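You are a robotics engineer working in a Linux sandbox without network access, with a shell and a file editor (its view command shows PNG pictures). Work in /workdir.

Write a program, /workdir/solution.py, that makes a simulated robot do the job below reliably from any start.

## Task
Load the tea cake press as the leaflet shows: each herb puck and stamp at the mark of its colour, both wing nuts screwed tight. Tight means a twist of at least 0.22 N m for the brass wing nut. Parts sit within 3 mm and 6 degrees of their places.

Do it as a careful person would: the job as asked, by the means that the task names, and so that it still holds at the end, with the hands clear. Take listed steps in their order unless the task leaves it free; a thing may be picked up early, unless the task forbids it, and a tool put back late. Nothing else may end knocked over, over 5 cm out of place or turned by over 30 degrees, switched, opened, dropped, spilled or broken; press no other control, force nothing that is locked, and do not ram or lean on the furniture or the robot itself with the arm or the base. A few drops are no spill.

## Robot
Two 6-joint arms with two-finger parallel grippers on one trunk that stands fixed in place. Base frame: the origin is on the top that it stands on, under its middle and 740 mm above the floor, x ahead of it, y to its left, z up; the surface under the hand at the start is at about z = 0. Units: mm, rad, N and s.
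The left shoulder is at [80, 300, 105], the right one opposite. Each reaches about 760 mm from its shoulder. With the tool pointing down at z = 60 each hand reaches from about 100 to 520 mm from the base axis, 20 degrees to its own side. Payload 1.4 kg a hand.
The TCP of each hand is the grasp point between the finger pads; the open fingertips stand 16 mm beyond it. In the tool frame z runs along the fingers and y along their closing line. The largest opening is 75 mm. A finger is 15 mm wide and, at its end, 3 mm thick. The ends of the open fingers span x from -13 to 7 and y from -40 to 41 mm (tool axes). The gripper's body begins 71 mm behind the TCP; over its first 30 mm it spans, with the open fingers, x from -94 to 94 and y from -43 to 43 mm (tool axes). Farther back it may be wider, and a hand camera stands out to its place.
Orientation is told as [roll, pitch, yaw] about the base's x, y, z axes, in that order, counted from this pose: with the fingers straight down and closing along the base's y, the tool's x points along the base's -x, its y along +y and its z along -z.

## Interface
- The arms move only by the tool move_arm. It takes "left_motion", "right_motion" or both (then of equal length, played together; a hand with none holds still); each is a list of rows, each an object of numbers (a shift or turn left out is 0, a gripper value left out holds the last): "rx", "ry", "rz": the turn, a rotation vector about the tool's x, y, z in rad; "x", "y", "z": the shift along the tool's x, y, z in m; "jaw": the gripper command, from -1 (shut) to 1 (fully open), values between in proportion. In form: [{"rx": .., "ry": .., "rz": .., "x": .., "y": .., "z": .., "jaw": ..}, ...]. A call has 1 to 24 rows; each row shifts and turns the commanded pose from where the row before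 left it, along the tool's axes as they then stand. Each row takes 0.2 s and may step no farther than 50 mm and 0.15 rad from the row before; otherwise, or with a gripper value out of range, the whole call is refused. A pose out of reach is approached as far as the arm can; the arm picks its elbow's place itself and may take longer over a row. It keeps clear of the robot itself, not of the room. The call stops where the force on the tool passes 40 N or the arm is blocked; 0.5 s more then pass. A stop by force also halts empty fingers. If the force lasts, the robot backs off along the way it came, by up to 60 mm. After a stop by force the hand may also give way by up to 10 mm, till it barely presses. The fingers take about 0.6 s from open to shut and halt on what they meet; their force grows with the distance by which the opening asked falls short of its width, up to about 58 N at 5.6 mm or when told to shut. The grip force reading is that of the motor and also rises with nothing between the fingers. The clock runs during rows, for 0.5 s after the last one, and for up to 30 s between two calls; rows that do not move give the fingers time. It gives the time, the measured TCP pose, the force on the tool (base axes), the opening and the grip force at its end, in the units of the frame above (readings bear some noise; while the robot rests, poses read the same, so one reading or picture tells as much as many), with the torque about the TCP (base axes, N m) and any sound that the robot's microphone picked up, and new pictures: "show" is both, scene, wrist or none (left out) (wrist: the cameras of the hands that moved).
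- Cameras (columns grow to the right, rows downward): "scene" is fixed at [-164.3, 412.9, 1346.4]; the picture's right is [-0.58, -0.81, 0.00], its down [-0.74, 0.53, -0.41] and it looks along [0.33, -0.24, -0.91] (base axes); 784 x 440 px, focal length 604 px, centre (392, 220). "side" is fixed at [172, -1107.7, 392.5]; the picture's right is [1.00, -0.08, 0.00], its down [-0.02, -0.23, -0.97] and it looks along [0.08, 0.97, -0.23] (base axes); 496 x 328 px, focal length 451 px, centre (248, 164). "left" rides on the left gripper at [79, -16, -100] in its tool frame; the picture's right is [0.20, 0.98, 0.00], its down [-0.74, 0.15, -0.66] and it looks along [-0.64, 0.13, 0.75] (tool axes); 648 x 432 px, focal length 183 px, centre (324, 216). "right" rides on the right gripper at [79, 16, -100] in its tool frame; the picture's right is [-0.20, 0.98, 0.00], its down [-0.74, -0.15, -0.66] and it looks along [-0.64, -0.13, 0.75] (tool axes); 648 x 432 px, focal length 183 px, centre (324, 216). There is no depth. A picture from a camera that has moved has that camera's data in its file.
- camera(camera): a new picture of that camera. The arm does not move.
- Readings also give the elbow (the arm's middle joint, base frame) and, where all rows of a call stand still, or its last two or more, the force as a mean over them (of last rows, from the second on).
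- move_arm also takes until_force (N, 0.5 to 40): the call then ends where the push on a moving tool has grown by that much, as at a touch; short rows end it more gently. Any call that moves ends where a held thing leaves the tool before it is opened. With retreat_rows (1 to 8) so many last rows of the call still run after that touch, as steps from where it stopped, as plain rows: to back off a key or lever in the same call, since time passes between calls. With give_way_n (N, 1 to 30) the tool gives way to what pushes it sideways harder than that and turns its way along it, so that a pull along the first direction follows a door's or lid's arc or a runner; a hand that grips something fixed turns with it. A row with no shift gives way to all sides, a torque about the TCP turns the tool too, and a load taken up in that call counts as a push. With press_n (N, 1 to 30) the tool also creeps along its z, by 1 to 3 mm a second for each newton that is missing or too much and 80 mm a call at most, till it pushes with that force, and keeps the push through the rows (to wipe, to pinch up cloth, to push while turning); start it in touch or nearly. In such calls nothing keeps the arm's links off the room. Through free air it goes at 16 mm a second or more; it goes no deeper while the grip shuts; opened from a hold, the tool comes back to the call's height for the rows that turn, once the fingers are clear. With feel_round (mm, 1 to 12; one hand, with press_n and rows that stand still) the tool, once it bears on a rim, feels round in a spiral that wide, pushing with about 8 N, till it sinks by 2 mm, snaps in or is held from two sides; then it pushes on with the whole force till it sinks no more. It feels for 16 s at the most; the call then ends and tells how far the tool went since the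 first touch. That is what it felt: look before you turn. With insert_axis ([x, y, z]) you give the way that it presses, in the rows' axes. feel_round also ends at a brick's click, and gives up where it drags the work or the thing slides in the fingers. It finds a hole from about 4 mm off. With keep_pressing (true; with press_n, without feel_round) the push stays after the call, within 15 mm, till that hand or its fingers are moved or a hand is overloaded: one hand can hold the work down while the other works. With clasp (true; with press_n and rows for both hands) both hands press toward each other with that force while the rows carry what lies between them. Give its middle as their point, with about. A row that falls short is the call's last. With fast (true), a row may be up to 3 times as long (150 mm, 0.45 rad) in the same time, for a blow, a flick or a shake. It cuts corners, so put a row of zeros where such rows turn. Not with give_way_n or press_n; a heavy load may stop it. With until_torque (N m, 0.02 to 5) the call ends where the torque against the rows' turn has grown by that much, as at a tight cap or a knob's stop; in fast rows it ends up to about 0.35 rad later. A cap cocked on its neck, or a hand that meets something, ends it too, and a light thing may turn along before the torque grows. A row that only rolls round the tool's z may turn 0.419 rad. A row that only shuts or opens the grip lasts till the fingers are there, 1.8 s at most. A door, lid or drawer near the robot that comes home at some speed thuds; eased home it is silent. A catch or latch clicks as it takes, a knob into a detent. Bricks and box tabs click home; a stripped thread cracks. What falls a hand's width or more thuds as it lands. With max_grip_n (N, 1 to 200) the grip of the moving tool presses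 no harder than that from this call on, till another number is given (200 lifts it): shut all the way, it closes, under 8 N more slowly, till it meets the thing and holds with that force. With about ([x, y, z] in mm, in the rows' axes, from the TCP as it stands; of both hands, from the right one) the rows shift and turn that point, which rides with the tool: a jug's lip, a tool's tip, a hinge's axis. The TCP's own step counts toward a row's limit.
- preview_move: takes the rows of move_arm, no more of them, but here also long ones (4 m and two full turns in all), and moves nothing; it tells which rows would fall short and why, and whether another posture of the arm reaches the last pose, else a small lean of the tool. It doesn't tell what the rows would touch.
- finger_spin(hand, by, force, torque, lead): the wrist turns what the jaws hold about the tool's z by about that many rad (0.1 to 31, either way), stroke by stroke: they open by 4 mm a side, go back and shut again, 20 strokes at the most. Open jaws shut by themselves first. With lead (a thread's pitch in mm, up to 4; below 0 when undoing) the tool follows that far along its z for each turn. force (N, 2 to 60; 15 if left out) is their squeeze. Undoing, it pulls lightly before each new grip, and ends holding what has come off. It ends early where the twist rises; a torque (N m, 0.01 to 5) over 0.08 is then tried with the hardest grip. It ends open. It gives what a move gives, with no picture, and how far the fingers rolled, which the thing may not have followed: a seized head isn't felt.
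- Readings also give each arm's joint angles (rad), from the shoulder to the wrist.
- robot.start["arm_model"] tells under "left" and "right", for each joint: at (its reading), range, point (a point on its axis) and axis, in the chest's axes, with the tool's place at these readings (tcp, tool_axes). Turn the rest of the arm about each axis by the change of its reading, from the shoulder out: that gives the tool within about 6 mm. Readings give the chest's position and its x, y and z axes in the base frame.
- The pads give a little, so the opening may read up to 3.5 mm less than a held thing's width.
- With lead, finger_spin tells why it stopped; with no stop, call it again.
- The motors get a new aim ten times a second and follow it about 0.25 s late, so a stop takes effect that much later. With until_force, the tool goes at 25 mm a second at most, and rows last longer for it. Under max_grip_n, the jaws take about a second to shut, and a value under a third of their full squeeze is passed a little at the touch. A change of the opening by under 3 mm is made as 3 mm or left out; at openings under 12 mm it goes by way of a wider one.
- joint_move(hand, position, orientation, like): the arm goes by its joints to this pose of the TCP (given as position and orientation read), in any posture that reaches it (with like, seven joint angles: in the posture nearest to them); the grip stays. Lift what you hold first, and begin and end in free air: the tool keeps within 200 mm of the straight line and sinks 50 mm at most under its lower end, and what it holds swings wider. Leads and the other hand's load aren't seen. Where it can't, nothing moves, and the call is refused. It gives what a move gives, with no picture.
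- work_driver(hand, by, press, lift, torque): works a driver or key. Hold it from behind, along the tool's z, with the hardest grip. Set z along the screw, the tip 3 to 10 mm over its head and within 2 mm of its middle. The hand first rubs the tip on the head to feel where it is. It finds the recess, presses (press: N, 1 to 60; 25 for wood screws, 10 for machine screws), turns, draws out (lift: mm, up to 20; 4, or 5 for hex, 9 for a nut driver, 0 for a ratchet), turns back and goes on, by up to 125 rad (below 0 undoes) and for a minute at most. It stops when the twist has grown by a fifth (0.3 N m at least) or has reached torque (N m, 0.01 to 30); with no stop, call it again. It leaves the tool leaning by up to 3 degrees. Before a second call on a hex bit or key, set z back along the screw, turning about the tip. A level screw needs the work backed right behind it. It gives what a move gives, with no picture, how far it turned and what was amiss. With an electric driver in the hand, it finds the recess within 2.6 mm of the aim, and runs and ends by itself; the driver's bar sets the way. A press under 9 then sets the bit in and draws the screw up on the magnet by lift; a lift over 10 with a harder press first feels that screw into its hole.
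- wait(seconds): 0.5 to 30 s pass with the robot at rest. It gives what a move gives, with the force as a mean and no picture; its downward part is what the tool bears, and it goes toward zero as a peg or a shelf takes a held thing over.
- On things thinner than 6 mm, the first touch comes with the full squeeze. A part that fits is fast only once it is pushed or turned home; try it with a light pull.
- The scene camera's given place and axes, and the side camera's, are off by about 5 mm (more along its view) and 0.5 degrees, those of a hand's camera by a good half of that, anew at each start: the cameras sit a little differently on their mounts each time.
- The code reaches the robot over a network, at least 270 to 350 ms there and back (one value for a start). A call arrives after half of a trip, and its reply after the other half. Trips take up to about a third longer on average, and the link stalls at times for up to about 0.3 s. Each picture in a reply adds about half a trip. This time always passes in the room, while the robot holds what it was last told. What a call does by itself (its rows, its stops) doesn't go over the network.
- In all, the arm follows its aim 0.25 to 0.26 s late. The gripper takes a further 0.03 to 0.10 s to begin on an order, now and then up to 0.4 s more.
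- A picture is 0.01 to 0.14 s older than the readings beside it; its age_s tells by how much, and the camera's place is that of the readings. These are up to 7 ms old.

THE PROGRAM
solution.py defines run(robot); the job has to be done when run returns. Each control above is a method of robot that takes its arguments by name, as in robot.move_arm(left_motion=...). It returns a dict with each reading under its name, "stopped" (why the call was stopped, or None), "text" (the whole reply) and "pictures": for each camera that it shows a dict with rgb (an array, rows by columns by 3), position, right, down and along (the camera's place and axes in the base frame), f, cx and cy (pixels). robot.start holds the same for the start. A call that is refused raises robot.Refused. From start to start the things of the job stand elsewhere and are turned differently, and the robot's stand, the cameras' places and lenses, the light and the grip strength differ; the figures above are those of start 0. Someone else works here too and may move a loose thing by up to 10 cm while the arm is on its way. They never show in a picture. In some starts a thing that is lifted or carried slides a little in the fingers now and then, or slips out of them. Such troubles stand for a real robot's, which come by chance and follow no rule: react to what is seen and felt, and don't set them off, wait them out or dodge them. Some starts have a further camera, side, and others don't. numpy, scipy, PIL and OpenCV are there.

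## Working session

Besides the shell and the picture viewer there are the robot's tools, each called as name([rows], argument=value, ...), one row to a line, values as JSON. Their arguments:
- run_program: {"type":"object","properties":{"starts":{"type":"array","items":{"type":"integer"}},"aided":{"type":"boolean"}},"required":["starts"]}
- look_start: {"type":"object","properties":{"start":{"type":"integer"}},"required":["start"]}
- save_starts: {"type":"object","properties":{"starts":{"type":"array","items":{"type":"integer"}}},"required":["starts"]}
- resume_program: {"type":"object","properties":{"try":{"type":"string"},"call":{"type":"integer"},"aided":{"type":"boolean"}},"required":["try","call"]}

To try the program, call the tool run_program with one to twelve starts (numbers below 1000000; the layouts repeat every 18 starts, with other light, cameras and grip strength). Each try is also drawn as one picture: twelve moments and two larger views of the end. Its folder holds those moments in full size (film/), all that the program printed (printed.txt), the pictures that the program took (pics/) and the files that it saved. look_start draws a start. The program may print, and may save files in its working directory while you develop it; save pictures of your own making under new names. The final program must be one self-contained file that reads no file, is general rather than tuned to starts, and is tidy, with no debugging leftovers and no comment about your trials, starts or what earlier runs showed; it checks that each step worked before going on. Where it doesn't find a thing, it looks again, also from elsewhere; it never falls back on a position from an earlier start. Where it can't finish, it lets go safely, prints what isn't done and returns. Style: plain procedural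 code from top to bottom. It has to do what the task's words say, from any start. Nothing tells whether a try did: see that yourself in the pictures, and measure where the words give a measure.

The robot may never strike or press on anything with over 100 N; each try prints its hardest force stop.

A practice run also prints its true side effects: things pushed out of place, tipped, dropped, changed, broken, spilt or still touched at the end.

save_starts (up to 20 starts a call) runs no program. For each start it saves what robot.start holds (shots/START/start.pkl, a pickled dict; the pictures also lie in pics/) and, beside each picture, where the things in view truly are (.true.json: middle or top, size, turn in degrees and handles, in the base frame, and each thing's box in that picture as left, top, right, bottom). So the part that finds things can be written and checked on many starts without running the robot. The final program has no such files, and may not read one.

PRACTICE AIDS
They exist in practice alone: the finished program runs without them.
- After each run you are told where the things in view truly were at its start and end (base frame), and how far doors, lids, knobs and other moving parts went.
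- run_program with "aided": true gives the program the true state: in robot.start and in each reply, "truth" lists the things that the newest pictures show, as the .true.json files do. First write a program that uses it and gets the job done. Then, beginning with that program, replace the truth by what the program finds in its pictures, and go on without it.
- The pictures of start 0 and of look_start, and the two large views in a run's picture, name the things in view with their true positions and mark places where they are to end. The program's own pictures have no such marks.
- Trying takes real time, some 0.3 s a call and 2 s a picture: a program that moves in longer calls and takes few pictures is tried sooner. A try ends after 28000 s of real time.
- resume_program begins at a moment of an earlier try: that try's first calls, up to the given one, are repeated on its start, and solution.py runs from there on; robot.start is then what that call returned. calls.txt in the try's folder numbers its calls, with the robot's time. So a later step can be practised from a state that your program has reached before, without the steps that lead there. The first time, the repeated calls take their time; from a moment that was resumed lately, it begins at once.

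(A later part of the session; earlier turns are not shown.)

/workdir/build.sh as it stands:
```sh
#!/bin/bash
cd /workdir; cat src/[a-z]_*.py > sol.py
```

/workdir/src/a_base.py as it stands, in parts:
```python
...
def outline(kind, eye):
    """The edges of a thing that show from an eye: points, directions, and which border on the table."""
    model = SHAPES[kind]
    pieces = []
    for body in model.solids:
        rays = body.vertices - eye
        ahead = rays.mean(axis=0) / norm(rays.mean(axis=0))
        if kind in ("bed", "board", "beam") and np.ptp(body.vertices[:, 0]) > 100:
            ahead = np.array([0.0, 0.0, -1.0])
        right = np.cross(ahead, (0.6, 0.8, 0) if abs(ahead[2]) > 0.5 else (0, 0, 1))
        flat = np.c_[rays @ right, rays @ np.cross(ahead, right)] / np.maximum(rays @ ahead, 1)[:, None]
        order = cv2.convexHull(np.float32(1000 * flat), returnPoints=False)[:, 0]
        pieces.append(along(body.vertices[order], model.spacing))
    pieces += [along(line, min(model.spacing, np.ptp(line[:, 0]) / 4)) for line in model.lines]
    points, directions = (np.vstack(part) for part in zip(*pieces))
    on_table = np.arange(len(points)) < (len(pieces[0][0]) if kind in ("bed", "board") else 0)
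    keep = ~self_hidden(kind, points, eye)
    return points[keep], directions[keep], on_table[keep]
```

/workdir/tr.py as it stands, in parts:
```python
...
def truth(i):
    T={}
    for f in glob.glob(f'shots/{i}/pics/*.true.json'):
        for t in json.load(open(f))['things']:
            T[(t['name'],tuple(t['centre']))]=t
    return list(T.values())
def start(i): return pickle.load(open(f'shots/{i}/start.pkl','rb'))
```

```bash
cd /workdir; cat src/b_vision.py; cat t_det.py; cat kin.py; cat io_.py; cat tr.py; cat mont.py; cat solution.py
```

```text
# ---------------------------------------------------------------- pictures

def ramp(value, zero, one):
    return np.clip((value - zero) / (one - zero), 0, 1)


def make_view(picture, camera=None):
    """A white-balanced picture with its camera; blocks lists (pose, solids, owner) of what may hide things."""
    rgb = picture["rgb"].astype(np.float32)
    brightest = rgb.max(axis=2)
    greys = rgb[(brightest - rgb.min(axis=2) < 0.22 * brightest) & (brightest > 70) & (brightest < 245)]
    if len(greys) > 500:
        rgb *= np.float32(140 / np.percentile(greys.mean(axis=1), 70)
                          / np.median(greys / greys.mean(axis=1, keepdims=True), axis=0))
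    if camera is None:
        camera = pose(picture["position"])
        camera[:3, :3] = np.array([picture["right"], picture["down"], picture["along"]]).T
    return SimpleNamespace(rgb=cv2.GaussianBlur(rgb, (0, 0), 0.7), camera=camera, blocks=[], f=picture["f"],
                           light=cv2.GaussianBlur((rgb / 128) ** 2.2, (0, 0), 0.5),
                           centre=np.array([picture["cx"], picture["cy"]]) - 0.5)


def colour_match(rgb, colour):
    """How well pixels show a colour, from 0 to 1."""
    red, green, blue = np.moveaxis(rgb + 3, -1, 0)
    if colour == "red":
        return ramp(red / green, 1.5, 1.9)
    if colour == "green":
        return ramp(green / red, 1.08, 1.3) * ramp(green / blue, 1.08, 1.25)
    if colour == "yellow":
        return ramp(blue / green, 0.64, 0.48) * ramp(red / green, 1.7, 1.45) * ramp(red / green, 0.95, 1.05)
    if colour == "coloured":
        return np.max([colour_match(rgb, one) for one in COLOURS], axis=0)
    if colour == "warm":
        return ramp(red / blue, 1.25, 1.55)
    plain = ramp(red / blue, 1.5, 1.2) * ramp(green / blue, 1.35, 1.15)
    return plain * (ramp(green, 125, 95) if colour == "dark" else ramp(green, 45, 75))


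def project(view, points):
    """Pixels of points given in the camera's frame."""
    return points[..., :2] / np.maximum(points[..., 2:], 1) * view.f + view.centre


def sample(image, pixels, method=cv2.INTER_LINEAR):
    pixels = np.float32(pixels if pixels.ndim == 3 else pixels[None])
    return cv2.remap(image, pixels[..., 0], pixels[..., 1], method, borderMode=cv2.BORDER_REPLICATE)


def in_frame(view, points):
    pixels = project(view, points)
    size = np.array(view.rgb.shape[1::-1])
    return (points[..., 2] > 15) & (pixels > 3).all(axis=-1) & (pixels < size - 4).all(axis=-1)


def in_sight(view, points, owner):
    """Which points (camera frame) are in the picture and not behind something else."""
    clear = in_frame(view, points)
    world = apply(view.camera, points)
    for place, solids, thing in view.blocks:
        if thing is None or thing is not owner:
            back = inv(place)
            for body in solids:
                clear[clear] = ~hidden(apply(back, world[clear]), apply(back, view.camera[:3, 3]), body, 1.5)
    return clear


def edge_normals(view, points, directions):
    pixels = project(view, points)
    tangents = project(view, points + 0.1 * directions) - pixels
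    tangents /= norm(tangents, axis=-1, keepdims=True) + 1e-9
    return pixels, tangents, tangents[..., ::-1] * (-1, 1)


def nearest_edges(view, pixels, tangents, normals, on_table, reach):
    """For each pixel the offset along its normal to the likeliest edge, and that edge's strength."""
    steps = np.arange(-reach - 1, reach + 1.01, 0.25)
    line = pixels[:, None] + steps[None, :, None] * normals[:, None]
    profile = sum(sample(view.light, line + k * tangents[:, None], cv2.INTER_CUBIC) for k in (-1, 0, 1)) / 3
    change, steps = profile[:, 4:] - profile[:, :-4], steps[2:-2]
    slope = np.where(on_table[:, None], np.maximum(change[..., 0] - change[..., 2], 0), norm(change, axis=2))
    strength = slope / np.sqrt(np.abs(profile[:, 2:-2]).mean(axis=2) + 0.03)
    peak = np.zeros(slope.shape, bool)
    peak[:, 1:-1] = (slope[:, 1:-1] >= slope[:, 2:]) & (slope[:, 1:-1] >= slope[:, :-2])
    rating = peak * np.sqrt(strength) * np.exp(-0.5 * (steps / reach) ** 2)
    best, rows = np.clip(rating.argmax(axis=1), 1, len(steps) - 2), np.arange(len(pixels))
    before, at, after = (slope[rows, best + k] for k in (-1, 0, 1))
    fine = np.clip(0.5 * (before - after) / np.minimum(before - 2 * at + after, -1e-9), -1, 1)
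    return steps[best] + 0.25 * fine, (peak * strength)[rows, best]


def edge_slopes(view, place, points, normals):
    """How far each point moves along its normal in the picture for a small step of the thing."""
    seen = apply(place, points)
    depth = np.maximum(seen[:, 2:], 1)
    pull = np.c_[normals, -(normals * seen[:, :2]).sum(axis=1) / depth[:, 0]] * view.f / depth @ place[:3, :3]
    return np.c_[pull, np.cross(points, pull)]


def fit_edges(view, edges, guess, spread, owner=None, start=None, reach=None):
    """Fit a pose in the camera's frame to the picture's edges.

    edges(eye) gives the outline; spread is the covariance of the guess in the thing's own frame.
    The result holds the pose, the step from the guess, the information that the edges gave,
    the share of the visible outline that lies on an edge, and the visible share.
    """
    prior = inv(spread)
    step = np.zeros(6) if start is None else to_step(inv(guess) @ start)
    result = SimpleNamespace(pose=guess, step=step, information=np.zeros((6, 6)), support=0.0, visible=0.0)
    last_rounds = 2
    while last_rounds:
        place = guess @ from_step(step)
        points, directions, on_table = edges(inv(place)[:3, 3])
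        clear = in_sight(view, apply(place, points), owner)
        if clear.sum() < 8:
            return result
        points, directions, on_table = points[clear], directions[clear], on_table[clear]
        pixels, tangents, normals = edge_normals(view, apply(place, points), directions @ place[:3, :3].T)
        if reach is None:
            slopes = edge_slopes(view, place, points, normals)
            reach = np.clip(2.5 * np.sqrt(np.percentile((slopes @ spread * slopes).sum(axis=1), 70)), 2.5, 24)
        offsets, strength = nearest_edges(view, pixels, tangents, normals, on_table, reach)
        targets = pixels + offsets[:, None] * normals
        trust = ramp(strength, 0.04, 0.16)
        for _ in range(4):
            place = guess @ from_step(step)
            misses = ((project(view, apply(place, points)) - targets) * normals).sum(axis=1)
            slopes = edge_slopes(view, place, points, normals)
            weights = trust * np.where(on_table & (reach > 5), 4, 1) / (1 + (3.5 * misses / reach) ** 2) ** 2 / 0.4 ** 2
            information = slopes.T @ (weights[:, None] * slopes)
            step = step - np.linalg.solve(information + prior, slopes.T @ (weights * misses) + prior @ step)
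        last_rounds -= reach <= 1.5
        reach = max(1.5, 0.62 * reach)
    return SimpleNamespace(pose=guess @ from_step(step), step=step, information=information, visible=clear.mean(),
                           support=np.mean(trust * np.exp(-0.5 * (misses / 0.6) ** 2)))


def paint_match(view, kind, colour, place, owner):
    """How well the surfaces of a thing at this pose (camera frame) have their colours."""
    matches = []
    for name, points in SHAPES[kind].paint:
        points = points[~self_hidden(kind, points, inv(place)[:3, 3])]
        seen = apply(place, points)
        seen = seen[in_sight(view, seen, owner)]
        if len(seen) >= 3:
            matches.append(colour_match(sample(view.rgb, project(view, seen))[0], name or colour).mean())
    return min(matches, default=0.0)


def best_start(view, kind, guess, steps, owner):
    """Of the steps from a guessed pose, the one whose outline lies best on the picture's edges."""
    points, directions, _ = outline(kind, inv(guess)[:3, 3])
    clear = in_sight(view, apply(guess, points), owner)
    if clear.sum() < 8:
        return guess
    places = np.array([guess @ from_step(step) for step in steps])
    turns = places[:, :3, :3].transpose(0, 2, 1)
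    pixels, _, normals = edge_normals(view, points[clear] @ turns + places[:, None, :3, 3], directions[clear] @ turns)
    slope = norm(sample(view.rgb, pixels + 0.8 * normals) - sample(view.rgb, pixels - 0.8 * normals), axis=2)
    return places[np.argmax((slope / (slope + 20)).mean(axis=1))]


def fit_thing(view, kind, colour, guess, spread, owner=None, steps=None):
    """Fit a thing near a guessed pose in the base frame; spread gives six standard deviations."""
    guess = inv(view.camera) @ guess
    start = None if steps is None else best_start(view, kind, guess, steps, owner)
    fit = fit_edges(view, lambda eye: outline(kind, eye), guess, np.diag(np.square(spread)), owner, start,
                    None if steps is None else 2.5)
    fit.paint = paint_match(view, kind, colour, fit.pose, owner)
    fit.quality = fit.support * ramp(fit.paint, 0.1, 0.6) * ramp(fit.visible, 0.15, 0.4)
    fit.place = view.camera @ fit.pose
    return fit


def shifts(reach, spacing, yaws=(0.0,)):
    offsets = np.arange(-reach, reach + 0.01, spacing)
    return np.array([(x, y, 0, 0, 0, yaw) for x in offsets for y in offsets for yaw in yaws])


# ---------------------------------------------------------------- searching a picture

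TABLE_AREA = ((0.0, 560.0), (-480.0, 720.0))


def candidates(view, kind, colour, floor, count):
    """The likeliest upright poses of a thing, by matching its top against the picture seen from above."""
    model = SHAPES[kind]
    cell = 3.0 if kind in ("bed", "board") else 1.5
    xs, ys = (np.arange(low, high, cell) for low, high in TABLE_AREA)
    ground = np.dstack(np.meshgrid(xs, ys, [floor + model.top], indexing="ij"))
    seen = apply(inv(view.camera), ground)
    valid = np.float32(in_frame(view, seen) & (norm(seen, axis=2) < 3.3 * view.f))
    plan = cv2.GaussianBlur(sample(view.rgb, project(view, seen)), (0, 0), 0.7)
    dx, dy = np.gradient(plan, axis=(0, 1))
    energy = (dx * dx + dy * dy).sum(axis=2) + 30
    edge_maps = [valid * (dx * dx - dy * dy).sum(axis=2) / energy, valid * (2 * dx * dy).sum(axis=2) / energy]
    paint = [(valid * colour_match(plan, name or colour), points[np.abs(points[:, 2] - model.top) < 4])
             for name, points in model.paint]
    points, directions, _ = outline(kind, np.array([0, 0, 5000.0]))
    level = np.abs(points[:, 2] - model.top) < (10 if kind in ("bed", "board") else 3)
    points, angles = points[level], np.arctan2(directions[level, 1], directions[level, 0])
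    half = int(norm(points[:, :2], axis=1).max() / cell) + 6

    def correlate(image, at, weights):
        kernel = np.zeros((2 * half + 1,) * 2, np.float32)
        np.add.at(kernel, tuple(np.int32(np.round(at[:, :2] / cell) + half).T), weights / len(at))
        return cv2.filter2D(image, -1, kernel, borderType=cv2.BORDER_CONSTANT)

    yaws = dict(bed=np.arange(0, 360, 4), board=np.arange(0, 180, 3), beam=np.arange(0, 180, 1.5)).get(kind, [0])
    best, best_yaw = np.zeros(valid.shape), np.zeros(valid.shape)
    for yaw in np.radians(yaws):
        spin = upright(0, 0, 0, yaw)
        score = -sum(correlate(image, apply(spin, points), wave(2 * (angles + yaw)))
                     for image, wave in zip(edge_maps, (np.cos, np.sin)))
        for image, at in paint:
            if len(at):
                score = np.maximum(score, 0) * (0.05 + correlate(image, apply(spin, at), 1.0))
        best_yaw[score > best] = yaw
        best = np.maximum(best, score)
    found = []
    while len(found) < count and best.max() > 0.02:
        i, j = np.unravel_index(best.argmax(), best.shape)
        found.append(upright(xs[i], ys[j], floor, best_yaw[i, j]))
        best[np.hypot(*np.meshgrid(xs - xs[i], ys - ys[j], indexing="ij")) < 15] = 0
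    return found
import sys,time,pickle
from sol import *
import tr
COL=dict(hawthorn='red',chrysanthemum='yellow',mint='green',red='red',yellow='yellow',green='green')
def tt(t):
    k=t['name'].split()[-1]
    return k,COL.get(t['name'].split()[0]) if k in('puck','stamp') else None,upright(*t['centre'][:2],max(0,t['foot_top_z'][0]),np.radians(t['yaw']))
if __name__=='__main__':
  for i in range(18):
    s=tr.start(i); v=make_view(s['pictures']['scene']); T=[tt(t) for t in tr.truth(i)]; o=f'{i}'; t0=time.time()
    for kind in ('bed','board'):
        for c in candidates(v,kind,None,0,3):
            f=fit_thing(v,kind,None,c,[8,8,8,.01,.01,.06])
            d=min([apart(f.place,t[2]) for t in T if t[0]==kind],default=99)
            o+=f' | {kind} d{d:.0f} s{f.support:.2f} p{f.paint:.2f}'
    print(o,'%.1f'%(time.time()-t0))
import numpy as np
from scipy.spatial.transform import Rotation as Rot
R0 = np.diag([-1., 1., -1.])
J=[0,1,3,4,5,6]
def rotm(v):
    import cv2
    return cv2.Rodrigues(np.asarray(v,float))[0]
class Arm:
    def __init__(s,start,h):
        m=start['arm_model'][h]
        s.at=np.array(m['at'])[J]; s.rng=np.array(m['range'])[J]
        c=np.array([0,0,105.])
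        s.pt=np.array(m['point'])[J]+c; s.ax=np.array(m['axis'])[J]; s.ax/=np.linalg.norm(s.ax,axis=1)[:,None]
        s.tcp=np.array(m['tcp'])+c; u,_,vt=np.linalg.svd(np.array(m['tool_axes']).T); s.R=u@vt
    def fk(s,q,jac=False):
        R=np.eye(3); t=np.zeros(3); P=[];A=[]
        for i in range(6):
            P.append(R@s.pt[i]+t); A.append(R@s.ax[i])
            Ri=rotm(s.ax[i]*(q[i]-s.at[i]))
            t=t+R@(s.pt[i]-Ri@s.pt[i]); R=R@Ri
        p=R@s.tcp+t
        if jac:
            A=np.array(A);P=np.array(P)
            return p,R@s.R,np.vstack([np.cross(A,p-P).T,A.T])
        return p,R@s.R
    def ik(s,p,R,q=None):
        q=s.at.copy() if q is None else q.copy()
        for k in range(60):
            pp,RR,Jm=s.fk(q,True)
            e=np.r_[p-pp,Rot.from_matrix(R@RR.T).as_rotvec()*200]
            if np.linalg.norm(e)<.05: break
            Jm[3:]*=200
            d=np.linalg.solve(Jm.T@Jm+25*np.eye(6),Jm.T@e)
            q+=d*min(1,.4/np.abs(d).max())
        return q,np.linalg.norm(e)
    def margin(s,p,R):
        q,e=s.ik(p,R)
        if e>.5: return -9
        return np.minimum(q-s.rng[:,0],s.rng[:,1]-q).min()
def down(yaw,pitch=0,roll=0): return Rot.from_euler('xyz',[roll,pitch,yaw]).as_matrix()@R0
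import cv2, json, numpy as np
def load(path):
    d=json.load(open(path[:-4]+'.json'))
    d={k:(np.array(v) if isinstance(v,list) else v) for k,v in d.items()}
    d['rgb']=cv2.imread(path)[:,:,::-1].copy()
    return d
def camT(p):
    R=np.array([p['right'],p['down'],p['along']]).T
    u,_,vt=np.linalg.svd(R); T=np.eye(4); T[:3,:3]=u@vt; T[:3,3]=p['position']; return T
def proj(p,T,X):
    Y=(X-T[:3,3])@T[:3,:3]
    return Y[...,:2]/Y[...,2:]*p['f']+[p['cx'],p['cy']]
def planar(x,y,z,yaw):
    T=np.eye(4);c,s=np.cos(yaw),np.sin(yaw);T[:2,:2]=[[c,-s],[s,c]];T[:3,3]=x,y,z;return T
def ap(T,X): return np.asarray(X,float)@T[:3,:3].T+T[:3,3]
import json,glob,pickle,numpy as np
def truth(i):
    T={}
    for f in glob.glob(f'shots/{i}/pics/*.true.json'):
        for t in json.load(open(f))['things']:
            T[(t['name'],tuple(t['centre']))]=t
    return list(T.values())
def start(i): return pickle.load(open(f'shots/{i}/start.pkl','rb'))
import cv2, sys, numpy as np
def mont(files, out, cols=2, scale=1.0, crop=None, rot=False):
    ims=[]
    for f in files:
        im=cv2.imread(f) if isinstance(f,str) else f
        if crop: im=im[crop[1]:crop[3],crop[0]:crop[2]]
        if rot: im=im[::-1,::-1]
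        im=cv2.resize(im,None,fx=scale,fy=scale,interpolation=cv2.INTER_CUBIC if scale>1 else cv2.INTER_AREA)
        if isinstance(f,str): cv2.putText(im,f.split('/')[-1][:-4],(3,14),0,0.45,(0,255,255),1)
        ims.append(im)
    h=max(i.shape[0] for i in ims); w=max(i.shape[1] for i in ims)
    ims=[cv2.copyMakeBorder(i,0,h-i.shape[0]+2,0,w-i.shape[1]+2,0) for i in ims]
    while len(ims)%cols: ims.append(np.zeros_like(ims[0]))
    cv2.imwrite(out,np.vstack([np.hstack(ims[i:i+cols]) for i in range(0,len(ims),cols)]))
import numpy as np, pickle, os, sys, time
sys.path.insert(0,'/workdir')
from kin import *
def pose(r, h):
    return np.array(r[h+'_position']), Rot.from_euler('xyz', r[h+'_orientation']).as_matrix() @ R0
def run(robot):
    log = [robot.start]; last=[robot.start]
    arms={h:Arm(robot.start,h) for h in ('left','right')}
    SH={'left':np.array([60,300.]),'right':np.array([60,-300.])}
    def lean(h,p,R):
        d=p[:2]-SH[h]; d/=np.linalg.norm(d)
        for a in np.arange(0,.9,.04):
            Rl=rotm(np.array([d[1],-d[0],0])*a)@R
            if arms[h].margin(p,Rl)>.03: return Rl
        return R
    def go(h, p, yaw, pitch=0, **k):
        p=np.array(p,float); p0, Ra = pose(last[0], h)
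        Rb=lean(h,p,down(yaw,pitch))
        rv = Rot.from_matrix(Ra.T @ Rb).as_rotvec()
        n = max(1, int(np.ceil(max(np.linalg.norm(p-p0)/40, np.linalg.norm(rv)/.11))))
        rows=[]; R=Ra
        for i in range(1,n+1):
            Rn=lean(h,p0+(p-p0)*i/n,Ra@rotm(rv*i/n))
            d=R.T@(p-p0)/n/1000; w=Rot.from_matrix(R.T@Rn).as_rotvec()
            m=int(np.ceil(np.linalg.norm(w)/.145+1e-6))
            for j in range(m):
                d=R.T@(p-p0)/n/1000/m
                rows.append(dict(x=d[0], y=d[1], z=d[2], rx=w[0]/m, ry=w[1]/m, rz=w[2]/m)); R=R@rotm(w/m)
        while rows:
            r=robot.move_arm(**{h+'_motion': rows[:24]}, **(k if len(rows)<=24 else {})); rows=rows[24:]
        last[0]=r; log.append(r)
        if 'reach' in r['text'] or r['stopped']: print(len(log),p,r['stopped'],[l for l in r['text'].split('\n') if 'reach' in l])
    def az(h,p): return np.arctan2(p[1]-SH[h][1],p[0]-SH[h][0])
    T=robot.start['truth']
    rng=np.random.default_rng(int(robot.start['pictures']['scene']['f']))
    for h,names in (('left',('ring','puck','beam')),('right',('stamp','collar','nut'))):
        P=[np.array(t['centre']) for t in T if t['name'].split()[-1] in names]
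        c=np.mean(P,0)
        go(h,[*(np.array(last[0][h+'_position'][:2])-[25,0]),150],last[0][h+'_orientation'][2])
        go(h,[c[0]+10,c[1],175],az(h,c),show='wrist')
        go(h,[c[0]+10,c[1],120],az(h,c),show='wrist')
        for p in P:
            go(h,[p[0],p[1],88],az(h,p)+rng.uniform(-.6,.6),show='wrist')
        go(h,[c[0]-20,c[1],165],az(h,c))
    b=np.array([t for t in T if t['name']=='press bed'][0]['centre'])
    for dy in (0,1.3,-1.3):
        go('left',[b[0],b[1],165],az('left',b)+dy,show='wrist')
    go('left',[200,480,165],.9,show='scene')
    for r in log:
        for p in r['pictures'].values(): p['rgb']=cv2.imencode('.png',p['rgb'])[1]
    pickle.dump(log, open('log.pkl', 'wb'))
import cv2
```

View /workdir/start0/pics/000_scene.png

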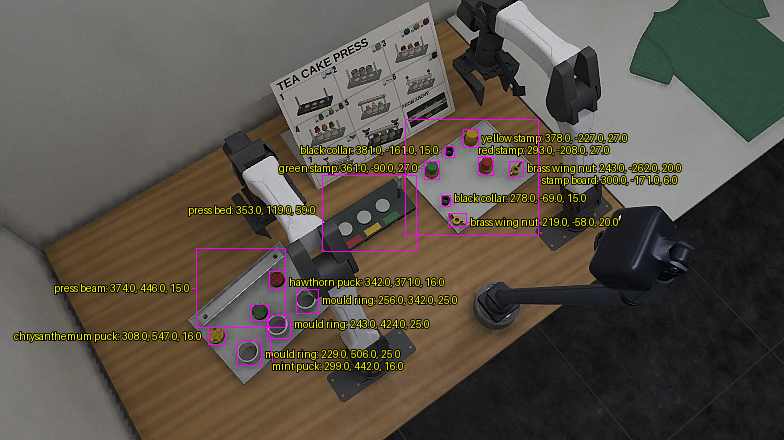

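```bash
cd /workdir; sed -i 's/order = cv2.convexHull(np.float32(1000 \* flat), returnPoints=False)/order = cv2.convexHull(np.float32(1000 * flat), clockwise=True, returnPoints=False)/' src/a_base.py; ./build.sh; python t_det.py
```

```text
0 | bed d6 s0.73 p0.97 | bed d56 s0.46 p0.64 | bed d5 s0.73 p0.97 | board d17 s0.88 p0.89 | board d607 s0.71 p0.78 | board d607 s0.71 p0.78 2.0
1 | bed d16 s0.86 p0.88 | bed d68 s0.47 p0.55 | bed d41 s0.48 p0.55 | board d549 s0.93 p0.99 | board d18 s0.47 p0.73 | board d549 s0.93 p0.99 2.0
2 | bed d6 s0.59 p0.53 | bed d48 s0.43 p0.53 | bed d6 s0.59 p0.53 | board d629 s0.87 p0.97 | board d629 s0.88 p0.97 | board d3 s0.56 p0.62 2.0
3 | bed d12 s0.93 p1.00 | bed d12 s0.93 p1.00 | bed d43 s0.49 p0.55 | board d569 s0.71 p0.76 | board d21 s0.58 p0.64 | board d569 s0.71 p0.76 2.1
4 | bed d15 s0.91 p1.00 | bed d46 s0.50 p0.57 | bed d15 s0.91 p1.00 | board d644 s0.73 p1.00 | board d644 s0.75 p1.00 | board d644 s0.76 p1.00 2.1
5 | bed d6 s0.86 p0.94 | bed d60 s0.47 p0.57 | bed d48 s0.49 p0.55 | board d596 s0.65 p0.69 | board d596 s0.66 p0.69 | board d11 s0.51 p0.52 2.0
6 | bed d4 s0.93 p0.96 | bed d4 s0.93 p0.96 | bed d53 s0.53 p0.61 | board d553 s0.88 p0.96 | board d554 s0.86 p0.95 | board d51 s0.39 p0.66 2.0
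7 | bed d9 s0.89 p0.96 | bed d9 s0.89 p0.96 | bed d47 s0.50 p0.58 | board d535 s0.71 p0.94 | board d13 s0.57 p0.77 | board d535 s0.70 p0.94 2.0
8 | bed d8 s0.91 p0.99 | bed d8 s0.91 p0.99 | bed d59 s0.49 p0.55 | board d7 s0.67 p0.68 | board d585 s0.60 p0.73 | board d7 s0.67 p0.68 2.0
9 | bed d6 s0.90 p0.91 | bed d61 s0.51 p0.59 | bed d6 s0.90 p0.91 | board d575 s0.95 p0.93 | board d572 s0.86 p0.94 | board d575 s0.96 p0.93 2.2
10 | bed d9 s0.87 p0.94 | bed d9 s0.87 p0.94 | bed d63 s0.50 p0.58 | board d580 s0.79 p0.97 | board d580 s0.80 p0.97 | board d580 s0.80 p0.97 2.3
11 | bed d6 s0.89 p1.00 | bed d6 s0.89 p1.00 | bed d61 s0.48 p0.55 | board d99 s0.76 p0.95 | board d99 s0.77 p0.95 | board d99 s0.57 p0.73 2.6
12 | bed d10 s0.74 p0.61 | bed d60 s0.49 p0.61 | bed d10 s0.74 p0.61 | board d570 s0.83 p1.00 | board d15 s0.69 p0.78 | board d569 s0.85 p1.00 2.3
13 | bed d3 s0.88 p0.99 | bed d3 s0.88 p0.99 | bed d54 s0.50 p0.55 | board d580 s0.86 p0.95 | board d7 s0.50 p0.78 | board d580 s0.86 p0.95 2.4
14 | bed d13 s0.91 p0.99 | bed d13 s0.91 p0.99 | bed d66 s0.51 p0.56 | board d596 s0.72 p0.85 | board d9 s0.58 p0.68 | board d594 s0.78 p0.89 2.2
15 | bed d3 s0.96 p0.99 | bed d52 s0.52 p0.58 | bed d56 s0.49 p0.55 | board d558 s0.96 p0.98 | board d558 s0.96 p0.98 | board d558 s0.96 p0.98 2.4
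16 | bed d8 s0.79 p0.72 | bed d53 s0.46 p0.47 | bed d8 s0.80 p0.72 | board d99 s0.87 p0.87 | board d99 s0.60 p0.72 | board d99 s0.87 p0.87 2.4
17 | bed d8 s0.84 p0.87 | bed d62 s0.39 p0.53 | bed d47 s0.42 p0.55 | board d19 s0.92 p0.97 | board d647 s0.54 p0.71 | board d19 s0.90 p0.97 2.3
```

```bash
cd /workdir; python -c "
import tr,numpy as np
np.set_printoptions(precision=3,suppress=True,linewidth=150)
s=tr.start(0); print(s.keys()); m=s['arm_model']['left']
for k,v in m.items(): print(k,np.array(v))
for i in range(18):
    T=tr.truth(i); b=[t for t in T if t['name']=='press bed'][0]; print(i,b['centre'],b['yaw'],b['foot_top_z'],[(t['name'],t['centre'][:2]) for t in T if t['name'].split()[-1] not in ('bed','ring','puck','stamp','collar','nut','beam')], list(tr.start(i)['pictures']), np.round(tr.start(i)['chest position'],0))
"; sed -n 1,60p geo1.py | head -40
```

```text
dict_keys(['stopped', 'text', 'clock', 'left_position', 'left_orientation', 'left_wrist_force', 'left_moment', 'left_finger_gap', 'left_grasp_force', 'left_joint angles', 'left_elbow', 'right_position', 'right_orientation', 'right_wrist_force', 'right_moment', 'right_finger_gap', 'right_grasp_force', 'right_joint angles', 'right_elbow', 'chest position', 'chest axes', 'pictures', 'arm_model'])
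at [0.004 0.435 0.    1.27  1.441 1.568 0.006]
range [[-2.583  3.019]
 [-1.536  2.059]
 [ 0.     0.   ]
 [ 0.035  3.054]
 [-1.536  1.536]
 [ 0.035  3.107]
 [-2.059  2.059]]
point [[ 60.  300.  -40.9]
 [ 80.  299.9   0. ]
 [ 80.  299.9   0. ]
 [191.3 299.4 239.4]
 [442.1 298.3 266.1]
 [481.2 298.2 191.9]
 [441.5 298.2 156.8]]
axis [[ 0.     0.    -1.   ]
 [ 0.004  1.     0.   ]
 [ 0.     0.     0.   ]
 [ 0.004  1.     0.   ]
 [ 0.004  1.     0.   ]
 [ 1.    -0.004 -0.005]
 [ 0.005  0.003  1.   ]]
slides [False False False False False False False]
tcp [396.9 297.8  26. ]
tool_axes [[-1.    -0.002  0.005]
 [-0.002  1.    -0.003]
 [-0.005 -0.003 -1.   ]]
0 [353.0, 119.0, 59.0] -90.0 [0.0, 119.0] [('stamp board', [300.0, -171.0])] ['scene', 'right', 'left', 'side'] [  0.   0. 105.]
1 [317.0, 130.0, 59.0] -160.0 [0.0, 119.0] [('mould board', [320.0, 406.0])] ['scene', 'right', 'left', 'side'] [  0.   0. 105.]
2 [257.0, 182.0, 59.0] 135.0 [0.0, 119.0] [('mould board', [296.0, 502.0])] ['scene', 'right', 'left', 'side'] [ -0.  -0. 105.]
3 [279.0, 140.0, 59.0] -3.0 [0.0, 119.0] [('mould board', [294.0, 358.0])] ['scene', 'right', 'left', 'side'] [  0.   0. 105.]
4 [333.0, 181.0, 59.0] 79.0 [0.0, 119.0] [('mould board', [323.0, 487.0])] ['scene', 'right', 'left', 'side'] [ -0.   0. 105.]
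5 [234.0, 87.0, 59.0] 159.0 [0.0, 119.0] [('mould board', [317.0, 385.0])] ['scene', 'right', 'left', 'side'] [  0.   0. 105.]
6 [271.0, 82.0, 59.0] -161.0 [0.0, 119.0] [('mould board', [241.0, 412.0])] ['scene', 'right', 'left', 'side'] [  0.  -0. 105.]
7 [311.0, 202.0, 59.0] 18.0 [0.0, 119.0] [('mould board', [309.0, 467.0])] ['scene', 'right', 'left', 'side'] [ -0.  -0. 105.]
8 [218.0, 80.0, 59.0] -25.0 [0.0, 119.0] [('stamp board', [243.0, -240.0])] ['scene', 'right', 'left', 'side'] [  0.   0. 105.]
9 [240.0, 153.0, 59.0] 170.0 [0.0, 119.0] [('mould board', [290.0, 467.0])] ['scene', 'right', 'left', 'side'] [  0.   0. 105.]
10 [280.0, 177.0, 59.0] -7.0 [0.0, 119.0] [('mould board', [291.0, 470.0])] ['scene', 'right', 'left', 'side'] [  0.   0. 105.]
11 [171.0, 103.0, 59.0] 179.0 [0.0, 119.0] [('press leaflet', [503.0, -133.0])] ['scene', 'right', 'left', 'side'] [  0.  -0. 105.]
12 [336.0, 160.0, 59.0] -129.0 [0.0, 119.0] [('mould board', [303.0, 455.0])] ['scene', 'right', 'left', 'side'] [ -0.   0. 105.]
13 [224.0, 89.0, 59.0] 144.0 [0.0, 119.0] [('mould board', [305.0, 398.0])] ['scene', 'right', 'left', 'side'] [ -0.  -0. 105.]
14 [235.0, 133.0, 59.0] 95.0 [0.0, 119.0] [('mould board', [270.0, 452.0])] ['scene', 'right', 'left', 'side'] [ -0.  -0. 105.]
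15 [279.0, 154.0, 59.0] 26.0 [0.0, 119.0] [('mould board', [294.0, 424.0])] ['scene', 'right', 'left', 'side'] [  0.   0. 105.]
16 [215.0, 135.0, 59.0] 142.0 [0.0, 119.0] [('press leaflet', [525.0, -104.0])] ['scene', 'right', 'left', 'side'] [  0.  -0. 105.]
17 [228.0, 106.0, 59.0] -32.0 [0.0, 119.0] [('stamp board', [296.0, -250.0])] ['scene', 'right', 'left', 'side'] [ -0.  -0. 105.]
# offline measuring of the parts' sizes
import cv2, numpy as np, pickle, sys
from fit0 import se3, seg, circ, rect, cyl, arcs
from io_ import *
from scipy.spatial import ConvexHull
from scipy.optimize import least_squares
import kin
GAM=float(sys.argv[1]) if len(sys.argv)>1 and __name__=='__main__' else 1.0
def hull(v):
    return np.unique(np.round(ConvexHull(np.array(v,float)).equations,5),axis=0)
def prism(x,y,r,z0,z1):
    a=np.arange(16)*np.pi/8
    return np.vstack([np.c_[np.cos(a),np.sin(a),0*a,-r-x*np.cos(a)-y*np.sin(a)],[0,0,1,-z1],[0,0,-1,z0]])
def box(x0,x1,y0,y1,z0,z1): return np.array([[1,0,0,-x1],[-1,0,0,x0],[0,1,0,-y1],[0,-1,0,y0],[0,0,1,-z1],[0,0,-1,z0]],float)
def hidden(X,eye,S,grow):
    a=X@S[:,:3].T+S[:,3]-grow; b=S[:,:3]@eye+S[:,3]-grow
    with np.errstate(all='ignore'): t=a/(a-b)
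    ti=np.where((a>0)&(b<=0),t,0).max(1); to=np.where((a<=0)&(b>0),t,1).min(1)
    return (ti<to)&~((a>0)&(b>0)).any(1)
def grip(gap):
    S=[box(-94,12,-48,48,-200,-62)]
    for s in(-1,1):
        S.append(hull([(x,s*(gap/2+y),z) for x,y,z in[(7,0,16),(7,3,16),(1,0,16),(1,3,16),(7,0,-70),(7,26,-70),(7,24,-55),(-70,0,-70),(-70,26,-70),(-55,24,-55)]]))
    return S
G=dict(bn=8.,hn=0.,ke=.5,de=.2,ne=.2,ce=.2,ue=.2,ee=.3,he=.3,h=20.,mx=54.,my=-36.,mw=20.,mh=8.,sx=54.,sr=17.,sz=26.,px=102.,pr=4.8,pz=118.5,hw=48.,hl=120.,
  bl=135.,bw=100.,bh=11.,ro=22.6,rh=33.5,rc=19.7,ri=18.5,kr=17.5,kh=16.,dr=18.,dh=13.,nr=13.5,nh=38.,cr=11.,ch=14.,ci=6.5,ur=10.5,uh=14.,ui=5.2,el=118.,ew=14.,eh=14.,ex=102.,er=5.8)
def drum(r,z0,z1,eye,n,e,full=True):
    return [circ((0,0,z1-e),r-e,n) if full else arcs((0,0,z1-e),r-e,eye,n//2,False),arcs((0,0,z0+e*(z0==0)),r-e*(z0==0),eye,n//2,True)]+cyl(np.zeros(2),r,z0,z1,eye,4)
def slab(l,w,h,e0,n,m,both=False,zn=0):
    L=[]
    for (a,b,near) in [((-l,-w),(l,-w),e0[1]<-w),((l,-w),(l,w),e0[0]>l),((l,w),(-l,w),e0[1]>w),((-l,w),(-l,-w),e0[0]<-l)]:
        for z in ([0,h] if both and near else [zn] if near else [h]):
            L.append(seg((*a,z),(*b,z),n if a[1]==b[1] else m,.04))
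    return L
def model(kind,g,eye):
    L=[];C=[]
    if kind=='bed':
        C=slab(g['hl'],g['hw'],g['h']-g['he'],eye,24,10,False,g['hn'])
        for k in (-1,0,1):
            L+=rect(k*g['mx'],g['my'],g['mw'],g['mh'],g['h'],6,3); L.append(circ((k*g['sx'],0,g['sz']),g['sr'],20))
```

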